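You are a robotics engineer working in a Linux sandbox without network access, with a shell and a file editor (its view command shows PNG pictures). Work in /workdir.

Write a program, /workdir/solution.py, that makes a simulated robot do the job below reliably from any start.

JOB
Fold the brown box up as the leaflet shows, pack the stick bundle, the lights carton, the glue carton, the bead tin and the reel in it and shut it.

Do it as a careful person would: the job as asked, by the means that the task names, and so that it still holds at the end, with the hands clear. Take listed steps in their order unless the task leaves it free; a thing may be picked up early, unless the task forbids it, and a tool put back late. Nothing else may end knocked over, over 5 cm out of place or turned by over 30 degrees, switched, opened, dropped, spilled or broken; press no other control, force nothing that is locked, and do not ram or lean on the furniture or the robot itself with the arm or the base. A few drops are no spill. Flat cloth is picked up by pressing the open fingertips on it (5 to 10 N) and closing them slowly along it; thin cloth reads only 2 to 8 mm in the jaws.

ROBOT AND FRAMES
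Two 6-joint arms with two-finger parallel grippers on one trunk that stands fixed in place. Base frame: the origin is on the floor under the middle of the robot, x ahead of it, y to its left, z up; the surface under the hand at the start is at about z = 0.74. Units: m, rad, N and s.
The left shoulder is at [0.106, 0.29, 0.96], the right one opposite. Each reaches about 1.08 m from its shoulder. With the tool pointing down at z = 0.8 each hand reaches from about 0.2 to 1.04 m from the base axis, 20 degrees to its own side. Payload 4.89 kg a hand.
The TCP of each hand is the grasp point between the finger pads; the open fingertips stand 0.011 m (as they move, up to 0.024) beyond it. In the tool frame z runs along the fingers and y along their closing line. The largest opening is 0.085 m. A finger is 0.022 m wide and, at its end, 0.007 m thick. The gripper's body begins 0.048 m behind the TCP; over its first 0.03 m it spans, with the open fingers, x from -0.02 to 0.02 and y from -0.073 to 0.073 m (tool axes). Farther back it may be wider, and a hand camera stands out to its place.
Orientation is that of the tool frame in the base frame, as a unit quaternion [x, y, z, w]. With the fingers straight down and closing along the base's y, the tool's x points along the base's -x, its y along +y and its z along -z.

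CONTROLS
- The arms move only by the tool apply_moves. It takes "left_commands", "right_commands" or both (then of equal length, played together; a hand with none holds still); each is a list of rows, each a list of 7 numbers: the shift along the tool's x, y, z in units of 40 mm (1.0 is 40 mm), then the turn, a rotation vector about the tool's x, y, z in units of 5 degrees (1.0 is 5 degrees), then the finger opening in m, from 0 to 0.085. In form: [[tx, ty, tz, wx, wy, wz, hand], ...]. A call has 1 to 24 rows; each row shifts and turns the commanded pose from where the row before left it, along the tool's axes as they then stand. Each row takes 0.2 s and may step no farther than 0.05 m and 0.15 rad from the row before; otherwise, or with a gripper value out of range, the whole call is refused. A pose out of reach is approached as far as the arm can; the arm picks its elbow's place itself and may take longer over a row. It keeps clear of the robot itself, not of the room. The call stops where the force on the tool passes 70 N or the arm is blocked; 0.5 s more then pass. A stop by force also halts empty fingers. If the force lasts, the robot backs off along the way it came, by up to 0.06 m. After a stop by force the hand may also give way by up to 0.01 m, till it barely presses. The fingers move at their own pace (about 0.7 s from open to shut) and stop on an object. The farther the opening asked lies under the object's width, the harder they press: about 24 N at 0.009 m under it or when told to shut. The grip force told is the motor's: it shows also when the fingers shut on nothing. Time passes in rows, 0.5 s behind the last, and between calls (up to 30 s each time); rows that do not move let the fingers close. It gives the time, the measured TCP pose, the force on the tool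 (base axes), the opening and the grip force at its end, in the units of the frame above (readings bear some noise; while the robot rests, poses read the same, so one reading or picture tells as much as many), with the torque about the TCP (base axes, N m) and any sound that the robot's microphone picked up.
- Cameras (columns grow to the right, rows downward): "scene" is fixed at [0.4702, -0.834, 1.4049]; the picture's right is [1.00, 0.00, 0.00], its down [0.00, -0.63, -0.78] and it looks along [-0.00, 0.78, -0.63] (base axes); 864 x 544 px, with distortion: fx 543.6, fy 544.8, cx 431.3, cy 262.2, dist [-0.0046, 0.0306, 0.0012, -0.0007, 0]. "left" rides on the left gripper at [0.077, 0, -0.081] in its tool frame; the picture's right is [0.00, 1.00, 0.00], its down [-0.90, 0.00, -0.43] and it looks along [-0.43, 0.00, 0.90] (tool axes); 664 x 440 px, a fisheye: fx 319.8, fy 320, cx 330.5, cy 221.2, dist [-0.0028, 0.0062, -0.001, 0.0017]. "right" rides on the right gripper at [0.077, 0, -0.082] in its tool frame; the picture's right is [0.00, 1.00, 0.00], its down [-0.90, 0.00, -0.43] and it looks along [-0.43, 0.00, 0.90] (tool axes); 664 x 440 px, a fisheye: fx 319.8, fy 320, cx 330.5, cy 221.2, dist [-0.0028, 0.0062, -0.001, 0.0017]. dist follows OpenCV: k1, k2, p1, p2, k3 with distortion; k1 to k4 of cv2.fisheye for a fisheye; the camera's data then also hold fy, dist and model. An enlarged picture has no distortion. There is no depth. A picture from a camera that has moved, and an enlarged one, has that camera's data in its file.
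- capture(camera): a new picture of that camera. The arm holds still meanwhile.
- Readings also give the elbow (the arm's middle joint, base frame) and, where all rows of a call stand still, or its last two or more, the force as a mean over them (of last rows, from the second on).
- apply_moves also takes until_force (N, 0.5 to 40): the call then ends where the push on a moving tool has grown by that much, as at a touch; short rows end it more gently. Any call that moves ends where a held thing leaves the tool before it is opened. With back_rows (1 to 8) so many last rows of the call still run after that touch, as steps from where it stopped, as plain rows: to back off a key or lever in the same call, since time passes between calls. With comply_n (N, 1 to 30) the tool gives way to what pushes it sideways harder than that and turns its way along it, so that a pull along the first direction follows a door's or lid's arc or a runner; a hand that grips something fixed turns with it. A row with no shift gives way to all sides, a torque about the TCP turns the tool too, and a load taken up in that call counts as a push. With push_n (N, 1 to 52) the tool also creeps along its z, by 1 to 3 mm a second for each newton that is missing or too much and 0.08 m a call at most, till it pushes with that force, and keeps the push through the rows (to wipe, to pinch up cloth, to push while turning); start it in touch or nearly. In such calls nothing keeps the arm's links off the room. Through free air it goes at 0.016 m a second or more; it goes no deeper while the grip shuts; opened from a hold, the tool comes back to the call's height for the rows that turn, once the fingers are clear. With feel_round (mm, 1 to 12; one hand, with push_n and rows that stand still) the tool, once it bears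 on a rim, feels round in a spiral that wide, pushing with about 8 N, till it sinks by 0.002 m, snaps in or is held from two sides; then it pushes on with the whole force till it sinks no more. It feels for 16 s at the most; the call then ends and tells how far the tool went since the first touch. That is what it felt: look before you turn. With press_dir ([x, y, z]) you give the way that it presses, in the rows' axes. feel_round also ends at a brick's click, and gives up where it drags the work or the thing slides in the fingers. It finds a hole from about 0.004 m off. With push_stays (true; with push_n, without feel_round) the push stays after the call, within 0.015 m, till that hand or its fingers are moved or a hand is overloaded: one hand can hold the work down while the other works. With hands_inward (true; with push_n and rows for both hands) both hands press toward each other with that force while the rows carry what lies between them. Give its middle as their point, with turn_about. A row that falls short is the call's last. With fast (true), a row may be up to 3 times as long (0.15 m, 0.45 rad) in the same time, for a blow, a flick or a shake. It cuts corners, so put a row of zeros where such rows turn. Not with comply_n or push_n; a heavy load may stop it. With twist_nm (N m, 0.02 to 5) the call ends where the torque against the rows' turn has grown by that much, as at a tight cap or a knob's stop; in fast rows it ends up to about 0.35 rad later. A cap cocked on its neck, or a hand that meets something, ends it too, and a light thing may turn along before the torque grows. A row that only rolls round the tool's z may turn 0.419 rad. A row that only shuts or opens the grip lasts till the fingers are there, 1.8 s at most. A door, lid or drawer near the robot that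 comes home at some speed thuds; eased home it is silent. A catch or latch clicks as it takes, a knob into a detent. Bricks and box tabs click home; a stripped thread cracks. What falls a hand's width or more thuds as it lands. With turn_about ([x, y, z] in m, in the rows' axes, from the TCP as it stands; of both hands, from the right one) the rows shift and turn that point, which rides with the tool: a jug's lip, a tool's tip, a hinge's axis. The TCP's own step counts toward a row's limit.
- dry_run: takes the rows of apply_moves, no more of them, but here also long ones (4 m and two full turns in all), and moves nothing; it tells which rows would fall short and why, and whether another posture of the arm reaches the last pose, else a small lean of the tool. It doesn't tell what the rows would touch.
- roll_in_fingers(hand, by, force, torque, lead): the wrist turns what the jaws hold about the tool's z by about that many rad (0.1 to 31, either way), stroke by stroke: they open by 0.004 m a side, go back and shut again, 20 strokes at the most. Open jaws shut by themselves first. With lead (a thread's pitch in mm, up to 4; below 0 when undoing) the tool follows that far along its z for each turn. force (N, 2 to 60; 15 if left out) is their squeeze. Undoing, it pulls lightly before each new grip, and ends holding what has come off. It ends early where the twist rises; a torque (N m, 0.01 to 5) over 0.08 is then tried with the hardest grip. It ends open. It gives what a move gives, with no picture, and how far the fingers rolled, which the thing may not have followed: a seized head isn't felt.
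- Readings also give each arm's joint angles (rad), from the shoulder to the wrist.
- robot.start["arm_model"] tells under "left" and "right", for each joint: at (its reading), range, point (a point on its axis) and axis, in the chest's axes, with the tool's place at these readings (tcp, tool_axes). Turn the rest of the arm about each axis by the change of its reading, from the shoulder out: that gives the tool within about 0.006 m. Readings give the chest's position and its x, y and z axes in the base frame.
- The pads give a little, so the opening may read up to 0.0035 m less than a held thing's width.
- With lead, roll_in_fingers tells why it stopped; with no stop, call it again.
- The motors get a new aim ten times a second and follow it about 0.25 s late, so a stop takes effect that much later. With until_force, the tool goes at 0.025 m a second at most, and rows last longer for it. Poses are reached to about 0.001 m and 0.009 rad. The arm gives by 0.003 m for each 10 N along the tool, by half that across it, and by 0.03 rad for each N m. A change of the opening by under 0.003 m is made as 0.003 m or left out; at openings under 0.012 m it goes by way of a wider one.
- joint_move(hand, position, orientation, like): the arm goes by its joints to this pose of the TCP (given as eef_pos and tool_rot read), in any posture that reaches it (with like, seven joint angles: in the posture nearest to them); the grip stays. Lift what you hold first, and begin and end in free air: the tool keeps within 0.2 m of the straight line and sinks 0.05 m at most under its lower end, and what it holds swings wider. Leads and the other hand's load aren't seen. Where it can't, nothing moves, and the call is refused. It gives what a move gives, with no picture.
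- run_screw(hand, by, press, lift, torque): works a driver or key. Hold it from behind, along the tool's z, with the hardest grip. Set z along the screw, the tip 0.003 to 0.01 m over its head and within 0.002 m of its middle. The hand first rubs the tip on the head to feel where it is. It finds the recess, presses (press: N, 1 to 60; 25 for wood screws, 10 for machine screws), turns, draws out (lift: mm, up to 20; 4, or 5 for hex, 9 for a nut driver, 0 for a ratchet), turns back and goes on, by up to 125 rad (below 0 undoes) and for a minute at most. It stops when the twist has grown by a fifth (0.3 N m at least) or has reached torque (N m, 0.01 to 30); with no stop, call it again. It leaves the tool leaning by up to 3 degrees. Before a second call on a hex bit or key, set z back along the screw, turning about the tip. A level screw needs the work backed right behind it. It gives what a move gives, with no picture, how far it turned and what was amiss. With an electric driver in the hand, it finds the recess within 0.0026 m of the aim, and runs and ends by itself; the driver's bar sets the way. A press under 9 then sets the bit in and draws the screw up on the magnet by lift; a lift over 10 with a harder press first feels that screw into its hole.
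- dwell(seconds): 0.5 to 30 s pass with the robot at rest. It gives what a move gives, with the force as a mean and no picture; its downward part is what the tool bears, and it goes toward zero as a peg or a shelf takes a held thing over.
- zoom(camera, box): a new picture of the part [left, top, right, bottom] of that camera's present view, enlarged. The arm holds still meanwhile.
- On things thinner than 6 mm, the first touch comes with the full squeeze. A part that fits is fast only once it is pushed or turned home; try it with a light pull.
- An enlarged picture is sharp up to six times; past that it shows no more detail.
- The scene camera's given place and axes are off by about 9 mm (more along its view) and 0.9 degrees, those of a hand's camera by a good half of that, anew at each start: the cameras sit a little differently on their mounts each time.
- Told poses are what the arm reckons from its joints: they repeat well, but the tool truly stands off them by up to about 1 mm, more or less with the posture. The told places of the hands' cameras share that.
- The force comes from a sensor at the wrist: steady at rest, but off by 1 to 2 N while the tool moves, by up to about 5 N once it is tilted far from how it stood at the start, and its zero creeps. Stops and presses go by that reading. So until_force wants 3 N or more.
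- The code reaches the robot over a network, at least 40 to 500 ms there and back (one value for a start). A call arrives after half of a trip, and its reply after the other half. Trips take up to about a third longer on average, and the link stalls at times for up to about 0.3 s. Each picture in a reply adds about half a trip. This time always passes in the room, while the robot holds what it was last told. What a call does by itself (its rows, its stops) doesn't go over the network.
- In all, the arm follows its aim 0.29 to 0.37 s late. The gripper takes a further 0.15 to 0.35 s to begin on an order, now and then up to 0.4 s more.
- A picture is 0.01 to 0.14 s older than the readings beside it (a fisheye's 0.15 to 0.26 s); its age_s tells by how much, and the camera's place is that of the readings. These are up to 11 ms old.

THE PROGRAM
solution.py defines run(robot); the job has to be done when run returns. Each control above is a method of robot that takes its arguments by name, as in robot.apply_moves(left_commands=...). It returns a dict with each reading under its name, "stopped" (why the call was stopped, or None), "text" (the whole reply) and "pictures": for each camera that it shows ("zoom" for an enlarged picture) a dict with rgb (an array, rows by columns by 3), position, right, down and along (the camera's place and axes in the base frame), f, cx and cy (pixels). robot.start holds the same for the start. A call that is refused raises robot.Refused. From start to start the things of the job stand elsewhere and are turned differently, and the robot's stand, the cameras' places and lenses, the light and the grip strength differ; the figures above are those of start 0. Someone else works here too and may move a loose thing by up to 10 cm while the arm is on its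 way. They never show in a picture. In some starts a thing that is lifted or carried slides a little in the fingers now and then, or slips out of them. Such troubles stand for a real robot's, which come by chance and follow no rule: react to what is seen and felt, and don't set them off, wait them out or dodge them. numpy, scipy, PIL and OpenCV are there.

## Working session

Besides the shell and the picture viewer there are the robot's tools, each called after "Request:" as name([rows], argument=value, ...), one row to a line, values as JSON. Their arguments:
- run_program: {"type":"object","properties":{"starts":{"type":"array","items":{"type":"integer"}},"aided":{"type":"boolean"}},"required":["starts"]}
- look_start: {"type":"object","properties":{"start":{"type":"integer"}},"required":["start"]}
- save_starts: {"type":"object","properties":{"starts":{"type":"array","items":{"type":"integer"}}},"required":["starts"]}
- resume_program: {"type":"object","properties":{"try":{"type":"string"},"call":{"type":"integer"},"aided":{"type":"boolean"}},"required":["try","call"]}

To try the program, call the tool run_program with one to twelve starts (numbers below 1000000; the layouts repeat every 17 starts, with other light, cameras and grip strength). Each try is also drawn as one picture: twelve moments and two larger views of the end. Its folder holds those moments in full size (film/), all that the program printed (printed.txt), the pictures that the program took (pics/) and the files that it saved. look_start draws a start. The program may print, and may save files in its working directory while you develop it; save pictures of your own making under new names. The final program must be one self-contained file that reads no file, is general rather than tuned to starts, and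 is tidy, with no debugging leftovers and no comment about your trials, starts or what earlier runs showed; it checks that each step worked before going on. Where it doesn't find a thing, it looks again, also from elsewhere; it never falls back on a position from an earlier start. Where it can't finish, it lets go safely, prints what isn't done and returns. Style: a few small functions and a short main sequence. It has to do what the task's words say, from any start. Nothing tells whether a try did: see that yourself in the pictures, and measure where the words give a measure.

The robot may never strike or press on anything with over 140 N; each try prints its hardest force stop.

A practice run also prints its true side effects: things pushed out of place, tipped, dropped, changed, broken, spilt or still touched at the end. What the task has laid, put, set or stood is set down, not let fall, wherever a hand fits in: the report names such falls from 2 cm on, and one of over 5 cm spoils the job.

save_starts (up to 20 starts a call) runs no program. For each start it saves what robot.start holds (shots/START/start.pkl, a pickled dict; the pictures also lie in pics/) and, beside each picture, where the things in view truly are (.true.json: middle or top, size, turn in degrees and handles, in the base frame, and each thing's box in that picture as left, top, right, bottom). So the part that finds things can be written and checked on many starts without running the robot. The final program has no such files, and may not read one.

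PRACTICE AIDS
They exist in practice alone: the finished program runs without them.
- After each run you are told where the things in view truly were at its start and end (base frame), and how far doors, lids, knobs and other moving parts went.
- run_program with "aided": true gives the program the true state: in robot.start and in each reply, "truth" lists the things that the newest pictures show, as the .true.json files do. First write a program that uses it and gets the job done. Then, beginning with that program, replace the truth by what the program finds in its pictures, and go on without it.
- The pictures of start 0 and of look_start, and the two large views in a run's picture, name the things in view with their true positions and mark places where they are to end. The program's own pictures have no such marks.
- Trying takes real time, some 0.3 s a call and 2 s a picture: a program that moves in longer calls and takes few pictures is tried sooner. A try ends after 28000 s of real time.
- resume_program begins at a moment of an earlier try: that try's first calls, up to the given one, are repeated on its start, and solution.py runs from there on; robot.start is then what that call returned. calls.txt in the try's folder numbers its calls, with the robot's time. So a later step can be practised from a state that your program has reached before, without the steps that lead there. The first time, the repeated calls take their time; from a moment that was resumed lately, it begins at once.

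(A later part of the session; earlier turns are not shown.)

Request:
run_program(starts=[204,205,206,207,208,209,210,211], aided=true)

```text
start 204: the program ran to its end; ended at 1310 s after 535 calls; force stops 0; side effects: kit sticks was dropped, not set down; stick bundle was let fall 6 cm into its place; picture: runs/062_start204/film.png
truly, at the start (base frame, m): brown box middle [0.443, -0.121, 0.741], turned 157.0 degrees; stick bundle middle [0.672, 0.264, 0.754], turned -102.0 degrees; brown box inside top [0.443, -0.123, 0.743], turned 157.0 degrees; lights carton middle [0.602, 0.279, 0.754], turned -102.0 degrees; glue carton middle [0.537, 0.292, 0.753], turned -102.0 degrees; bead tin middle [0.48, 0.347, 0.753], turned -102.0 degrees; reel middle [0.463, 0.265, 0.754], turned -102.0 degrees; brown box left front ear middle [0.586, -0.06, 0.741], turned to -0.0 degrees (shut 90.0, open 0.0); brown box front wall middle [0.487, -0.018, 0.741], turned to -0.0 degrees (shut 90.0, open 0.0); brown box wall top middle [0.498, 0.009, 0.741], turned to -0.0 degrees (shut 90.0, open 0.0); brown box inner wall middle [0.51, 0.035, 0.741], turned to -0.0 degrees (shut 90.0, open 0.0); brown box left side middle [0.542, -0.163, 0.741], turned to -0.0 degrees (shut 90.0, open 0.0); brown box leaflet middle [0.786, -0.112, 0.873], turned -75.0 degrees; brown box right front ear middle [0.389, 0.024, 0.741], turned to -0.0 degrees (shut 90.0, open 0.0); brown box right side middle [0.345, -0.08, 0.741], turned to -0.0 degrees (shut 90.0, open 0.0); brown box left back ear middle [0.498, -0.266, 0.741], turned to 0.0 degrees (shut 90.0, open 0.0)
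truly, at the end (base frame, m): brown box middle [0.546, -0.095, 0.741], turned 158.0 degrees; stick bundle middle [0.536, -0.12, 0.753], turned 166.0 degrees; brown box inside top [0.545, -0.096, 0.743], turned 158.0 degrees; lights carton middle [0.602, 0.279, 0.754], turned -102.0 degrees; glue carton middle [0.537, 0.292, 0.753], turned -102.0 degrees; bead tin middle [0.48, 0.347, 0.753], turned -102.0 degrees; reel middle [0.463, 0.265, 0.754], turned -102.0 degrees; brown box lid flap middle [0.451, -0.335, 0.889], turned to 56.1 degrees (shut 90.0, open 0.0); brown box right lid wing middle [0.408, -0.238, 0.838], turned to 93.9 degrees (shut 90.0, open 0.0); brown box lid middle [0.475, -0.275, 0.82], turned to -0.4 degrees (shut 90.0, open 0.0); brown box left lid wing middle [0.548, -0.294, 0.838], turned to 94.1 degrees (shut 90.0, open 0.0); green picking tray middle [0.574, 0.285, 0.745], turned -102.0 degrees; brown box back wall middle [0.506, -0.194, 0.757], turned to 36.5 degrees (shut 90.0, open 0.0); brown box right back ear middle [0.465, -0.154, 0.767], turned to 85.5 degrees (shut 90.0, open 0.0); brown box left back ear middle [0.564, -0.193, 0.767], turned to 86.9 degrees (shut 90.0, open 0.0); brown box right front ear middle [0.528, 0.002, 0.767], turned to 89.6 degrees (shut 90.0, open 0.0)
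truly, parts that move: brown box left front ear turns from 90 (shut) to 0 (open) degrees: -0 at the start, -14.4 to 147.5 on the way, 89.6 at the end; brown box front wall turns from 90 (shut) to 0 (open) degrees: -0 at the start, -0 to 92.9 on the way, 89.5 at the end; brown box wall top turns from 90 (shut) to 0 (open) degrees: -0 at the start, -0 to 95.1 on the way, 92.8 at the end; brown box inner wall turns from 90 (shut) to 0 (open) degrees: -0 at the start, -0 to 121.8 on the way, 86.4 at the end; brown box left side turns from 90 (shut) to 0 (open) degrees: -0 at the start, -0 to 141.5 on the way, 89.5 at the end; brown box right front ear turns from 90 (shut) to 0 (open) degrees: -0 at the start, -13.5 to 143 on the way, 89.6 at the end; brown box right side turns from 90 (shut) to 0 (open) degrees: -0 at the start, -0 to 141.1 on the way, 89.5 at the end; brown box left back ear turns from 90 (shut) to 0 (open) degrees: 0 at the start, -14.4 to 147.5 on the way, 86.9 at the end
Not done: packing the stick bundle, and all that follows (the stick bundle is not between the fingers)

start 205: the program ran to its end; ended at 1443 s after 582 calls; force stops 0; side effects: stick bundle was let fall 2 cm into its place; picture: runs/062_start205/film.png
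truly, at the start (base frame, m): brown box middle [0.407, -0.21, 0.741], turned 165.0 degrees; stick bundle middle [0.338, 0.198, 0.754], turned 120.0 degrees; brown box inside top [0.407, -0.212, 0.743], turned 165.0 degrees; lights carton middle [0.401, 0.234, 0.754], turned 120.0 degrees; glue carton middle [0.458, 0.267, 0.753], turned 120.0 degrees; bead tin middle [0.537, 0.264, 0.753], turned 120.0 degrees; reel middle [0.495, 0.337, 0.754], turned 120.0 degrees; brown box left front ear middle [0.539, -0.129, 0.741], turned to -0.0 degrees (shut 90.0, open 0.0); brown box leaflet middle [0.726, -0.197, 0.873], turned -94.0 degrees; brown box inner wall middle [0.451, -0.046, 0.741], turned to -0.0 degrees (shut 90.0, open 0.0); brown box wall top middle [0.443, -0.074, 0.741], turned to -0.0 degrees (shut 90.0, open 0.0); brown box front wall middle [0.436, -0.102, 0.741], turned to -0.0 degrees (shut 90.0, open 0.0); brown box left side middle [0.511, -0.238, 0.741], turned to -0.0 degrees (shut 90.0, open 0.0); brown box right front ear middle [0.333, -0.074, 0.741], turned to -0.0 degrees (shut 90.0, open 0.0); green picking tray middle [0.425, 0.248, 0.745], turned 120.0 degrees; brown box right side middle [0.303, -0.183, 0.741], turned to -0.0 degrees (shut 90.0, open 0.0)
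truly, at the end (base frame, m): brown box middle [0.532, -0.103, 0.741], turned 164.0 degrees; stick bundle middle [0.461, -0.053, 0.802], turned 151.0 degrees; brown box inside top [0.532, -0.105, 0.743], turned 164.0 degrees; lights carton middle [0.401, 0.234, 0.754], turned 120.0 degrees; glue carton middle [0.458, 0.267, 0.753], turned 120.0 degrees; bead tin middle [0.537, 0.264, 0.753], turned 120.0 degrees; reel middle [0.495, 0.337, 0.754], turned 120.0 degrees; brown box lid flap middle [0.462, -0.351, 0.89], turned to 55.9 degrees (shut 90.0, open 0.0); brown box right lid wing middle [0.409, -0.26, 0.838], turned to 93.2 degrees (shut 90.0, open 0.0); brown box lid middle [0.48, -0.289, 0.82], turned to 1.4 degrees (shut 90.0, open 0.0); brown box left lid wing middle [0.555, -0.301, 0.838], turned to 93.4 degrees (shut 90.0, open 0.0); green picking tray middle [0.425, 0.248, 0.745], turned 120.0 degrees; brown box back wall middle [0.503, -0.207, 0.756], turned to 35.4 degrees (shut 90.0, open 0.0); brown box right back ear middle [0.458, -0.17, 0.767], turned to 86.5 degrees (shut 90.0, open 0.0); brown box left back ear middle [0.56, -0.2, 0.767], turned to 85.7 degrees (shut 90.0, open 0.0); brown box wall top middle [0.555, -0.023, 0.792], turned to 93.1 degrees (shut 90.0, open 0.0)
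truly, parts that move: brown box left front ear turns from 90 (shut) to 0 (open) degrees: -0 at the start, -14.1 to 146.7 on the way, 89.6 at the end; brown box inner wall turns from 90 (shut) to 0 (open) degrees: -0 at the start, -0 to 110.4 on the way, 86.1 at the end; brown box wall top turns from 90 (shut) to 0 (open) degrees: -0 at the start, -0 to 95.2 on the way, 93.1 at the end; brown box front wall turns from 90 (shut) to 0 (open) degrees: -0 at the start, -0 to 92.7 on the way, 89.5 at the end; brown box left side turns from 90 (shut) to 0 (open) degrees: -0 at the start, -0 to 141.4 on the way, 89.6 at the end; brown box right front ear turns from 90 (shut) to 0 (open) degrees: -0 at the start, -14 to 147.7 on the way, 89.6 at the end; brown box right side turns from 90 (shut) to 0 (open) degrees: -0 at the start, -0 to 141.3 on the way, 89.6 at the end; brown box lid flap turns from 90 (shut) to 0 (open) degrees: 0 at the start, 0 to 96.1 on the way, 55.9 at the end
Not done: packing the stick bundle, and all that follows (the stick bundle was no longer where it had been seen)

start 206: the program ran to its end; ended at 1356 s after 570 calls; force stops 0; side effects: kit sticks was dropped, not set down; stick bundle was let fall 5 cm into its place; picture: runs/062_start206/film.png
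truly, at the start (base frame, m): brown box middle [0.466, -0.19, 0.741], turned 164.0 degrees; stick bundle middle [0.431, 0.213, 0.754], turned 69.0 degrees; brown box inside top [0.465, -0.191, 0.743], turned 164.0 degrees; lights carton middle [0.498, 0.187, 0.754], turned 69.0 degrees; glue carton middle [0.559, 0.163, 0.753], turned 69.0 degrees; bead tin middle [0.606, 0.1, 0.753], turned 69.0 degrees; reel middle [0.637, 0.178, 0.754], turned 69.0 degrees; brown box left front ear middle [0.6, -0.111, 0.741], turned to -0.0 degrees (shut 90.0, open 0.0); brown box front wall middle [0.497, -0.082, 0.741], turned to -0.0 degrees (shut 90.0, open 0.0); brown box wall top middle [0.505, -0.054, 0.741], turned to -0.0 degrees (shut 90.0, open 0.0); brown box left side middle [0.569, -0.219, 0.741], turned to -0.0 degrees (shut 90.0, open 0.0); brown box inner wall middle [0.513, -0.027, 0.741], turned to -0.0 degrees (shut 90.0, open 0.0); brown box leaflet middle [0.776, -0.243, 0.873], turned -98.0 degrees; brown box right front ear middle [0.394, -0.052, 0.741], turned to -0.0 degrees (shut 90.0, open 0.0); brown box right side middle [0.363, -0.16, 0.741], turned to -0.0 degrees (shut 90.0, open 0.0); brown box left back ear middle [0.538, -0.327, 0.741], turned to 0.0 degrees (shut 90.0, open 0.0)
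truly, at the end (base frame, m): brown box middle [0.543, -0.184, 0.741], turned 165.0 degrees; stick bundle middle [0.455, 0.099, 0.759], turned 47.0 degrees; brown box inside top [0.542, -0.186, 0.743], turned 165.0 degrees; lights carton middle [0.498, 0.187, 0.754], turned 69.0 degrees; glue carton middle [0.559, 0.163, 0.753], turned 69.0 degrees; bead tin middle [0.606, 0.1, 0.753], turned 69.0 degrees; reel middle [0.637, 0.178, 0.754], turned 69.0 degrees; brown box lid flap middle [0.476, -0.436, 0.886], turned to 55.9 degrees (shut 90.0, open 0.0); brown box right lid wing middle [0.422, -0.345, 0.836], turned to 93.5 degrees (shut 90.0, open 0.0); brown box lid middle [0.493, -0.372, 0.818], turned to -0.4 degrees (shut 90.0, open 0.0); brown box left lid wing middle [0.568, -0.383, 0.836], turned to 93.7 degrees (shut 90.0, open 0.0); green picking tray middle [0.524, 0.177, 0.745], turned 69.0 degrees; brown box wall top middle [0.564, -0.103, 0.792], turned to 92.9 degrees (shut 90.0, open 0.0); brown box front wall middle [0.565, -0.1, 0.767], turned to 89.5 degrees (shut 90.0, open 0.0); brown box back wall middle [0.515, -0.288, 0.756], turned to 35.6 degrees (shut 90.0, open 0.0); brown box inner wall middle [0.563, -0.107, 0.767], turned to 86.3 degrees (shut 90.0, open 0.0)
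truly, parts that move: brown box left front ear turns from 90 (shut) to 0 (open) degrees: -0 at the start, -12.7 to 146.5 on the way, 89.6 at the end; brown box front wall turns from 90 (shut) to 0 (open) degrees: -0 at the start, -0 to 92.7 on the way, 89.5 at the end; brown box wall top turns from 90 (shut) to 0 (open) degrees: -0 at the start, -0 to 95.3 on the way, 92.9 at the end; brown box left side turns from 90 (shut) to 0 (open) degrees: -0 at the start, -0 to 140.7 on the way, 89.6 at the end; brown box inner wall turns from 90 (shut) to 0 (open) degrees: -0 at the start, -0 to 120.2 on the way, 86.3 at the end; brown box right front ear turns from 90 (shut) to 0 (open) degrees: -0 at the start, -13.2 to 146.9 on the way, 89.6 at the end; brown box right side turns from 90 (shut) to 0 (open) degrees: -0 at the start, -0 to 140.9 on the way, 89.6 at the end; brown box left back ear turns from 90 (shut) to 0 (open) degrees: 0 at the start, -12.7 to 145.2 on the way, 85.2 at the end
Not done: packing the stick bundle, and all that follows (the stick bundle is not between the fingers)

start 207: the program ran to its end; ended at 1353 s after 515 calls; force stops 0; side effects: kit sticks was dropped, not set down; stick bundle was let fall 7 cm into its place; picture: runs/062_start207/film.png
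truly, at the start (base frame, m): brown box middle [0.384, -0.048, 0.741], turned -150.0 degrees; stick bundle middle [0.342, 0.316, 0.754], turned 65.0 degrees; brown box inside top [0.385, -0.05, 0.743], turned -150.0 degrees; lights carton middle [0.407, 0.285, 0.754], turned 65.0 degrees; glue carton middle [0.467, 0.256, 0.753], turned 65.0 degrees; bead tin middle [0.509, 0.19, 0.753], turned 65.0 degrees; reel middle [0.545, 0.265, 0.754], turned 65.0 degrees; brown box leaflet middle [0.752, -0.021, 0.873], turned -94.0 degrees; brown box left back ear middle [0.533, -0.092, 0.741], turned to 0.0 degrees (shut 90.0, open 0.0); brown box left side middle [0.477, 0.005, 0.741], turned to -0.0 degrees (shut 90.0, open 0.0); brown box left lid wing middle [0.579, -0.193, 0.741], turned to 0.0 degrees (shut 90.0, open 0.0); brown box back wall middle [0.44, -0.146, 0.741], turned to -0.0 degrees (shut 90.0, open 0.0); green picking tray middle [0.432, 0.273, 0.745], turned 65.0 degrees; brown box left front ear middle [0.421, 0.103, 0.741], turned to -0.0 degrees (shut 90.0, open 0.0); brown box lid middle [0.493, -0.238, 0.741], turned to 0.0 degrees (shut 90.0, open 0.0); brown box front wall middle [0.328, 0.049, 0.741], turned to -0.0 degrees (shut 90.0, open 0.0)
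truly, at the end (base frame, m): brown box middle [0.444, -0.159, 0.741], turned -149.0 degrees; stick bundle middle [0.409, -0.053, 0.75], turned 33.0 degrees; brown box inside top [0.445, -0.16, 0.743], turned -149.0 degrees; lights carton middle [0.407, 0.285, 0.754], turned 65.0 degrees; glue carton middle [0.467, 0.256, 0.753], turned 65.0 degrees; bead tin middle [0.509, 0.19, 0.753], turned 65.0 degrees; reel middle [0.545, 0.265, 0.754], turned 65.0 degrees; brown box lid flap middle [0.579, -0.381, 0.887], turned to 57.0 degrees (shut 90.0, open 0.0); brown box right lid wing middle [0.476, -0.357, 0.836], turned to 94.9 degrees (shut 90.0, open 0.0); brown box lid middle [0.545, -0.325, 0.818], turned to 1.1 degrees (shut 90.0, open 0.0); brown box left lid wing middle [0.605, -0.278, 0.836], turned to 94.0 degrees (shut 90.0, open 0.0); green picking tray middle [0.432, 0.273, 0.745], turned 65.0 degrees; brown box back wall middle [0.5, -0.251, 0.756], turned to 34.6 degrees (shut 90.0, open 0.0); brown box right back ear middle [0.442, -0.258, 0.767], turned to 87.9 degrees (shut 90.0, open 0.0); brown box left back ear middle [0.534, -0.204, 0.767], turned to 85.7 degrees (shut 90.0, open 0.0); brown box leaflet middle [0.752, -0.021, 0.873], turned -94.0 degrees
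truly, parts that move: brown box left back ear turns from 90 (shut) to 0 (open) degrees: 0 at the start, -12.7 to 145 on the way, 85.7 at the end; brown box left side turns from 90 (shut) to 0 (open) degrees: -0 at the start, -0 to 140.7 on the way, 89.5 at the end; brown box left lid wing turns from 90 (shut) to 0 (open) degrees: 0 at the start, 0 to 157.2 on the way, 94 at the end; brown box back wall turns from 90 (shut) to 0 (open) degrees: -0 at the start, -0.2 to 90.5 on the way, 34.6 at the end; brown box left front ear turns from 90 (shut) to 0 (open) degrees: -0 at the start, -12.7 to 143.7 on the way, 89.6 at the end; brown box lid turns from 90 (shut) to 0 (open) degrees: 0 at the start, -0.2 to 12.5 on the way, 1.1 at the end; brown box front wall turns from 90 (shut) to 0 (open) degrees: -0 at the start, -0 to 92.4 on the way, 89.5 at the end; brown box lid flap turns from 90 (shut) to 0 (open) degrees: 0 at the start, 0 to 97.9 on the way, 57 at the end
Not done: packing the stick bundle, and all that follows (the stick bundle was no longer where it had been seen)

start 208: the program ran to its end; ended at 1173 s after 464 calls; force stops 0; side effects: stick bundle was let fall 3 cm into its place; picture: runs/062_start208/film.png
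truly, at the start (base frame, m): brown box middle [0.435, -0.137, 0.741], turned -149.0 degrees; stick bundle middle [0.523, 0.383, 0.754], turned 16.0 degrees; brown box inside top [0.436, -0.139, 0.743], turned -149.0 degrees; lights carton middle [0.543, 0.313, 0.754], turned 16.0 degrees; glue carton middle [0.561, 0.25, 0.753], turned 16.0 degrees; bead tin middle [0.54, 0.174, 0.753], turned 16.0 degrees; reel middle [0.62, 0.197, 0.754], turned 16.0 degrees; brown box leaflet middle [0.797, -0.135, 0.873], turned -71.0 degrees; green picking tray middle [0.551, 0.287, 0.745], turned 16.0 degrees; brown box left side middle [0.527, -0.083, 0.741], turned to -0.0 degrees (shut 90.0, open 0.0); brown box left back ear middle [0.584, -0.179, 0.741], turned to 0.0 degrees (shut 90.0, open 0.0); brown box left front ear middle [0.47, 0.014, 0.741], turned to -0.0 degrees (shut 90.0, open 0.0); brown box left lid wing middle [0.632, -0.279, 0.741], turned to 0.0 degrees (shut 90.0, open 0.0); brown box back wall middle [0.492, -0.234, 0.741], turned to -0.0 degrees (shut 90.0, open 0.0); brown box front wall middle [0.378, -0.041, 0.741], turned to -0.0 degrees (shut 90.0, open 0.0); brown box lid middle [0.547, -0.326, 0.741], turned to 0.0 degrees (shut 90.0, open 0.0)
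truly, at the end (base frame, m): brown box middle [0.443, -0.142, 0.741], turned -149.0 degrees; stick bundle middle [0.458, -0.092, 0.78], turned 31.0 degrees; brown box inside top [0.444, -0.143, 0.743], turned -149.0 degrees; lights carton middle [0.543, 0.313, 0.754], turned 16.0 degrees; glue carton middle [0.537, 0.269, 0.753], turned 16.0 degrees; bead tin middle [0.54, 0.174, 0.753], turned 16.0 degrees; reel middle [0.62, 0.197, 0.754], turned 16.0 degrees; brown box lid flap middle [0.577, -0.364, 0.887], turned to 56.7 degrees (shut 90.0, open 0.0); brown box right lid wing middle [0.474, -0.34, 0.836], turned to 93.4 degrees (shut 90.0, open 0.0); brown box lid middle [0.544, -0.308, 0.818], turned to 1.3 degrees (shut 90.0, open 0.0); brown box left lid wing middle [0.604, -0.261, 0.836], turned to 93.9 degrees (shut 90.0, open 0.0); green picking tray middle [0.551, 0.287, 0.745], turned 16.0 degrees; brown box back wall middle [0.499, -0.234, 0.756], turned to 34.7 degrees (shut 90.0, open 0.0); brown box right back ear middle [0.442, -0.242, 0.767], turned to 85.5 degrees (shut 90.0, open 0.0); brown box left back ear middle [0.533, -0.187, 0.767], turned to 86.9 degrees (shut 90.0, open 0.0); brown box left side middle [0.513, -0.099, 0.767], turned to 89.5 degrees (shut 90.0, open 0.0)
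truly, parts that move: brown box left side turns from 90 (shut) to 0 (open) degrees: -0 at the start, -0 to 139.8 on the way, 89.5 at the end; brown box left back ear turns from 90 (shut) to 0 (open) degrees: 0 at the start, -10.8 to 147 on the way, 86.9 at the end; brown box left front ear turns from 90 (shut) to 0 (open) degrees: -0 at the start, -10.9 to 147.5 on the way, 89.6 at the end; brown box left lid wing turns from 90 (shut) to 0 (open) degrees: 0 at the start, 0 to 157.1 on the way, 93.9 at the end; brown box back wall turns from 90 (shut) to 0 (open) degrees: -0 at the start, -0.1 to 90.5 on the way, 34.7 at the end; brown box front wall turns from 90 (shut) to 0 (open) degrees: -0 at the start, -0 to 92.4 on the way, 89.5 at the end; brown box lid turns from 90 (shut) to 0 (open) degrees: 0 at the start, -0.2 to 12.4 on the way, 1.3 at the end; brown box lid flap turns from 90 (shut) to 0 (open) degrees: 0 at the start, 0 to 97.4 on the way, 56.7 at the end
Not done: packing the stick bundle, and all that follows (the stick bundle is not between the fingers)

start 209: the program ran to its end; ended at 1238 s after 525 calls; force stops 0; side effects: kit sticks was dropped, not set down; stick bundle was let fall 7 cm into its place; picture: runs/062_start209/film.png
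truly, at the start (base frame, m): brown box middle [0.418, -0.325, 0.741], turned -172.0 degrees; stick bundle middle [0.512, 0.041, 0.754], turned -147.0 degrees; brown box inside top [0.419, -0.327, 0.743], turned -172.0 degrees; lights carton middle [0.473, 0.102, 0.754], turned -147.0 degrees; glue carton middle [0.437, 0.158, 0.753], turned -147.0 degrees; bead tin middle [0.437, 0.237, 0.753], turned -147.0 degrees; reel middle [0.366, 0.192, 0.754], turned -147.0 degrees; brown box left front ear middle [0.509, -0.199, 0.741], turned to -0.0 degrees (shut 90.0, open 0.0); brown box left side middle [0.525, -0.311, 0.741], turned to -0.0 degrees (shut 90.0, open 0.0); brown box front wall middle [0.403, -0.214, 0.741], turned to -0.0 degrees (shut 90.0, open 0.0); brown box wall top middle [0.399, -0.185, 0.741], turned to -0.0 degrees (shut 90.0, open 0.0); brown box inner wall middle [0.395, -0.157, 0.741], turned to -0.0 degrees (shut 90.0, open 0.0); green picking tray middle [0.458, 0.126, 0.745], turned -147.0 degrees; brown box leaflet middle [0.782, -0.178, 0.873], turned -103.0 degrees; brown box left back ear middle [0.54, -0.422, 0.741], turned to 0.0 degrees (shut 90.0, open 0.0); brown box right front ear middle [0.297, -0.228, 0.741], turned to -0.0 degrees (shut 90.0, open 0.0)
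truly, at the end (base frame, m): brown box middle [0.515, -0.268, 0.741], turned -175.0 degrees; stick bundle middle [0.519, -0.217, 0.753], turned -165.0 degrees; brown box inside top [0.516, -0.27, 0.743], turned -175.0 degrees; lights carton middle [0.473, 0.102, 0.754], turned -147.0 degrees; glue carton middle [0.437, 0.158, 0.753], turned -147.0 degrees; bead tin middle [0.437, 0.237, 0.753], turned -147.0 degrees; reel middle [0.366, 0.192, 0.754], turned -147.0 degrees; brown box lid flap middle [0.541, -0.541, 0.868], turned to 56.7 degrees (shut 90.0, open 0.0); brown box right lid wing middle [0.458, -0.47, 0.825], turned to 93.5 degrees (shut 90.0, open 0.0); brown box lid middle [0.535, -0.47, 0.806], turned to 0.8 degrees (shut 90.0, open 0.0); brown box left lid wing middle [0.609, -0.456, 0.825], turned to 93.6 degrees (shut 90.0, open 0.0); green picking tray middle [0.458, 0.126, 0.745], turned -147.0 degrees; brown box back wall middle [0.526, -0.377, 0.754], turned to 28.8 degrees (shut 90.0, open 0.0); brown box right back ear middle [0.471, -0.358, 0.767], turned to 86.0 degrees (shut 90.0, open 0.0); brown box left back ear middle [0.576, -0.348, 0.767], turned to 86.2 degrees (shut 90.0, open 0.0); brown box right side middle [0.434, -0.276, 0.767], turned to 89.5 degrees (shut 90.0, open 0.0)
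truly, parts that move: brown box left front ear turns from 90 (shut) to 0 (open) degrees: -0 at the start, -13.4 to 147.8 on the way, 89.6 at the end; brown box left side turns from 90 (shut) to 0 (open) degrees: -0 at the start, -0 to 141 on the way, 89.5 at the end; brown box front wall turns from 90 (shut) to 0 (open) degrees: -0 at the start, -0 to 92.9 on the way, 89.5 at the end; brown box wall top turns from 90 (shut) to 0 (open) degrees: -0 at the start, -0 to 94.7 on the way, 92.7 at the end; brown box inner wall turns from 90 (shut) to 0 (open) degrees: -0 at the start, -0 to 114.2 on the way, 86.5 at the end; brown box left back ear turns from 90 (shut) to 0 (open) degrees: 0 at the start, -13.4 to 145.8 on the way, 86.2 at the end; brown box right front ear turns from 90 (shut) to 0 (open) degrees: -0 at the start, -14 to 147.1 on the way, 89.6 at the end; brown box lid flap turns from 90 (shut) to 0 (open) degrees: 0 at the start, 0 to 97.5 on the way, 56.7 at the end
Not done: packing the stick bundle, and all that follows (the stick bundle is not between the fingers)

start 210: the program ran to its end; ended at 1748 s after 726 calls; force stops 0; side effects: kit sticks was dropped, not set down; stick bundle was let fall 7 cm into its place; picture: runs/062_start210/film.png
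truly, at the start (base frame, m): brown box middle [0.327, -0.29, 0.741], turned 175.0 degrees; stick bundle middle [0.464, -0.006, 0.754], turned -160.0 degrees; brown box inside top [0.327, -0.291, 0.743], turned 175.0 degrees; lights carton middle [0.439, 0.062, 0.754], turned -160.0 degrees; glue carton middle [0.417, 0.124, 0.753], turned -160.0 degrees; bead tin middle [0.433, 0.201, 0.753], turned -160.0 degrees; reel middle [0.354, 0.172, 0.754], turned -160.0 degrees; brown box leaflet middle [0.707, -0.156, 0.873], turned -94.0 degrees; brown box left front ear middle [0.444, -0.187, 0.741], turned to -0.0 degrees (shut 90.0, open 0.0); brown box left side middle [0.434, -0.299, 0.741], turned to -0.0 degrees (shut 90.0, open 0.0); brown box left back ear middle [0.424, -0.41, 0.741], turned to 0.0 degrees (shut 90.0, open 0.0); brown box front wall middle [0.337, -0.178, 0.741], turned to -0.0 degrees (shut 90.0, open 0.0); brown box wall top middle [0.339, -0.149, 0.741], turned to -0.0 degrees (shut 90.0, open 0.0); brown box inner wall middle [0.342, -0.121, 0.741], turned to -0.0 degrees (shut 90.0, open 0.0); green picking tray middle [0.43, 0.088, 0.745], turned -160.0 degrees
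truly, at the end (base frame, m): brown box middle [0.504, -0.199, 0.741], turned 171.0 degrees; stick bundle middle [0.487, -0.195, 0.753], turned 180.0 degrees; brown box inside top [0.503, -0.2, 0.743], turned 171.0 degrees; lights carton middle [0.439, 0.062, 0.754], turned -160.0 degrees; glue carton middle [0.417, 0.124, 0.753], turned -160.0 degrees; bead tin middle [0.433, 0.201, 0.753], turned -160.0 degrees; reel middle [0.354, 0.172, 0.754], turned -160.0 degrees; brown box lid flap middle [0.462, -0.467, 0.871], turned to 57.0 degrees (shut 90.0, open 0.0); brown box right lid wing middle [0.399, -0.378, 0.827], turned to 93.3 degrees (shut 90.0, open 0.0); brown box lid middle [0.473, -0.397, 0.808], turned to 1.0 degrees (shut 90.0, open 0.0); brown box left lid wing middle [0.548, -0.402, 0.827], turned to 94.7 degrees (shut 90.0, open 0.0); green picking tray middle [0.43, 0.088, 0.745], turned -160.0 degrees; brown box back wall middle [0.487, -0.306, 0.754], turned to 29.7 degrees (shut 90.0, open 0.0); brown box right back ear middle [0.438, -0.274, 0.767], turned to 87.2 degrees (shut 90.0, open 0.0); brown box left back ear middle [0.543, -0.291, 0.767], turned to 85.7 degrees (shut 90.0, open 0.0); brown box right front ear middle [0.465, -0.108, 0.767], turned to 89.6 degrees (shut 90.0, open 0.0)
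truly, parts that move: brown box left front ear turns from 90 (shut) to 0 (open) degrees: -0 at the start, -12.1 to 145.8 on the way, 89.6 at the end; brown box left side turns from 90 (shut) to 0 (open) degrees: -0 at the start, -0 to 140.4 on the way, 89.5 at the end; brown box left back ear turns from 90 (shut) to 0 (open) degrees: 0 at the start, -12 to 145.1 on the way, 85.7 at the end; brown box front wall turns from 90 (shut) to 0 (open) degrees: -0 at the start, -0 to 92.8 on the way, 89.5 at the end; brown box wall top turns from 90 (shut) to 0 (open) degrees: -0 at the start, -0 to 95.1 on the way, 92.9 at the end; brown box inner wall turns from 90 (shut) to 0 (open) degrees: -0 at the start, -0 to 119.4 on the way, 86.3 at the end; brown box lid flap turns from 90 (shut) to 0 (open) degrees: 0 at the start, 0 to 97.8 on the way, 57 at the end; brown box lid turns from 90 (shut) to 0 (open) degrees: 0 at the start, -0.2 to 14.9 on the way, 1 at the end
Not done: packing the stick bundle, and all that follows (the stick bundle is not between the fingers)

start 211: the program ran to its end; ended at 2409 s after 925 calls; force stops 0; side effects: stick bundle was let fall 5 cm into its place; picture: runs/062_start211/film.png
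truly, at the start (base frame, m): brown box middle [0.427, -0.198, 0.741], turned 177.0 degrees; stick bundle middle [0.511, 0.184, 0.754], turned -166.0 degrees; brown box inside top [0.427, -0.2, 0.743], turned 177.0 degrees; lights carton middle [0.493, 0.253, 0.754], turned -166.0 degrees; glue carton middle [0.477, 0.317, 0.753], turned -166.0 degrees; bead tin middle [0.501, 0.393, 0.753], turned -166.0 degrees; reel middle [0.419, 0.372, 0.754], turned -166.0 degrees; brown box leaflet middle [0.681, -0.151, 0.873], turned -79.0 degrees; brown box left front ear middle [0.54, -0.091, 0.741], turned to -0.0 degrees (shut 90.0, open 0.0); brown box left side middle [0.534, -0.204, 0.741], turned to -0.0 degrees (shut 90.0, open 0.0); brown box front wall middle [0.433, -0.086, 0.741], turned to -0.0 degrees (shut 90.0, open 0.0); brown box wall top middle [0.435, -0.057, 0.741], turned to -0.0 degrees (shut 90.0, open 0.0); brown box inner wall middle [0.436, -0.029, 0.741], turned to -0.0 degrees (shut 90.0, open 0.0); brown box left back ear middle [0.529, -0.315, 0.741], turned to 0.0 degrees (shut 90.0, open 0.0); brown box back wall middle [0.422, -0.31, 0.741], turned to -0.0 degrees (shut 90.0, open 0.0); brown box right front ear middle [0.326, -0.08, 0.741], turned to -0.0 degrees (shut 90.0, open 0.0)
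truly, at the end (base frame, m): brown box middle [0.381, -0.004, 0.741], turned -162.0 degrees; stick bundle middle [0.491, 0.089, 0.776], turned -163.0 degrees; brown box inside top [0.382, -0.006, 0.743], turned -162.0 degrees; lights carton middle [0.493, 0.253, 0.754], turned -166.0 degrees; glue carton middle [0.477, 0.317, 0.753], turned -166.0 degrees; bead tin middle [0.501, 0.393, 0.753], turned -166.0 degrees; reel middle [0.419, 0.372, 0.754], turned -166.0 degrees; brown box lid flap middle [0.463, -0.251, 0.887], turned to 56.8 degrees (shut 90.0, open 0.0); brown box right lid wing middle [0.368, -0.204, 0.836], turned to 94.1 degrees (shut 90.0, open 0.0); brown box lid middle [0.443, -0.189, 0.818], turned to 1.4 degrees (shut 90.0, open 0.0); brown box left lid wing middle [0.512, -0.157, 0.836], turned to 93.9 degrees (shut 90.0, open 0.0); green picking tray middle [0.486, 0.281, 0.745], turned -166.0 degrees; brown box back wall middle [0.415, -0.106, 0.756], turned to 34.4 degrees (shut 90.0, open 0.0); brown box leaflet middle [0.681, -0.151, 0.873], turned -79.0 degrees; brown box right back ear middle [0.357, -0.102, 0.767], turned to 86.2 degrees (shut 90.0, open 0.0); brown box left back ear middle [0.458, -0.068, 0.767], turned to 86.8 degrees (shut 90.0, open 0.0)
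truly, parts that move: brown box left front ear turns from 90 (shut) to 0 (open) degrees: -0 at the start, -13.1 to 146.6 on the way, 89.6 at the end; brown box left side turns from 90 (shut) to 0 (open) degrees: -0 at the start, -0 to 140.9 on the way, 89.5 at the end; brown box front wall turns from 90 (shut) to 0 (open) degrees: -0 at the start, -0 to 92.5 on the way, 89.5 at the end; brown box wall top turns from 90 (shut) to 0 (open) degrees: -0 at the start, -0 to 94.7 on the way, 92.4 at the end; brown box inner wall turns from 90 (shut) to 0 (open) degrees: -0 at the start, -0 to 121.3 on the way, 86.8 at the end; brown box left back ear turns from 90 (shut) to 0 (open) degrees: 0 at the start, -13.1 to 146.8 on the way, 86.8 at the end; brown box back wall turns from 90 (shut) to 0 (open) degrees: -0 at the start, -0.1 to 90.5 on the way, 34.4 at the end; brown box right front ear turns from 90 (shut) to 0 (open) degrees: -0 at the start, -14 to 145.8 on the way, 89.6 at the end
Not done: packing the stick bundle, and all that follows (the stick bundle is not between the fingers)
```

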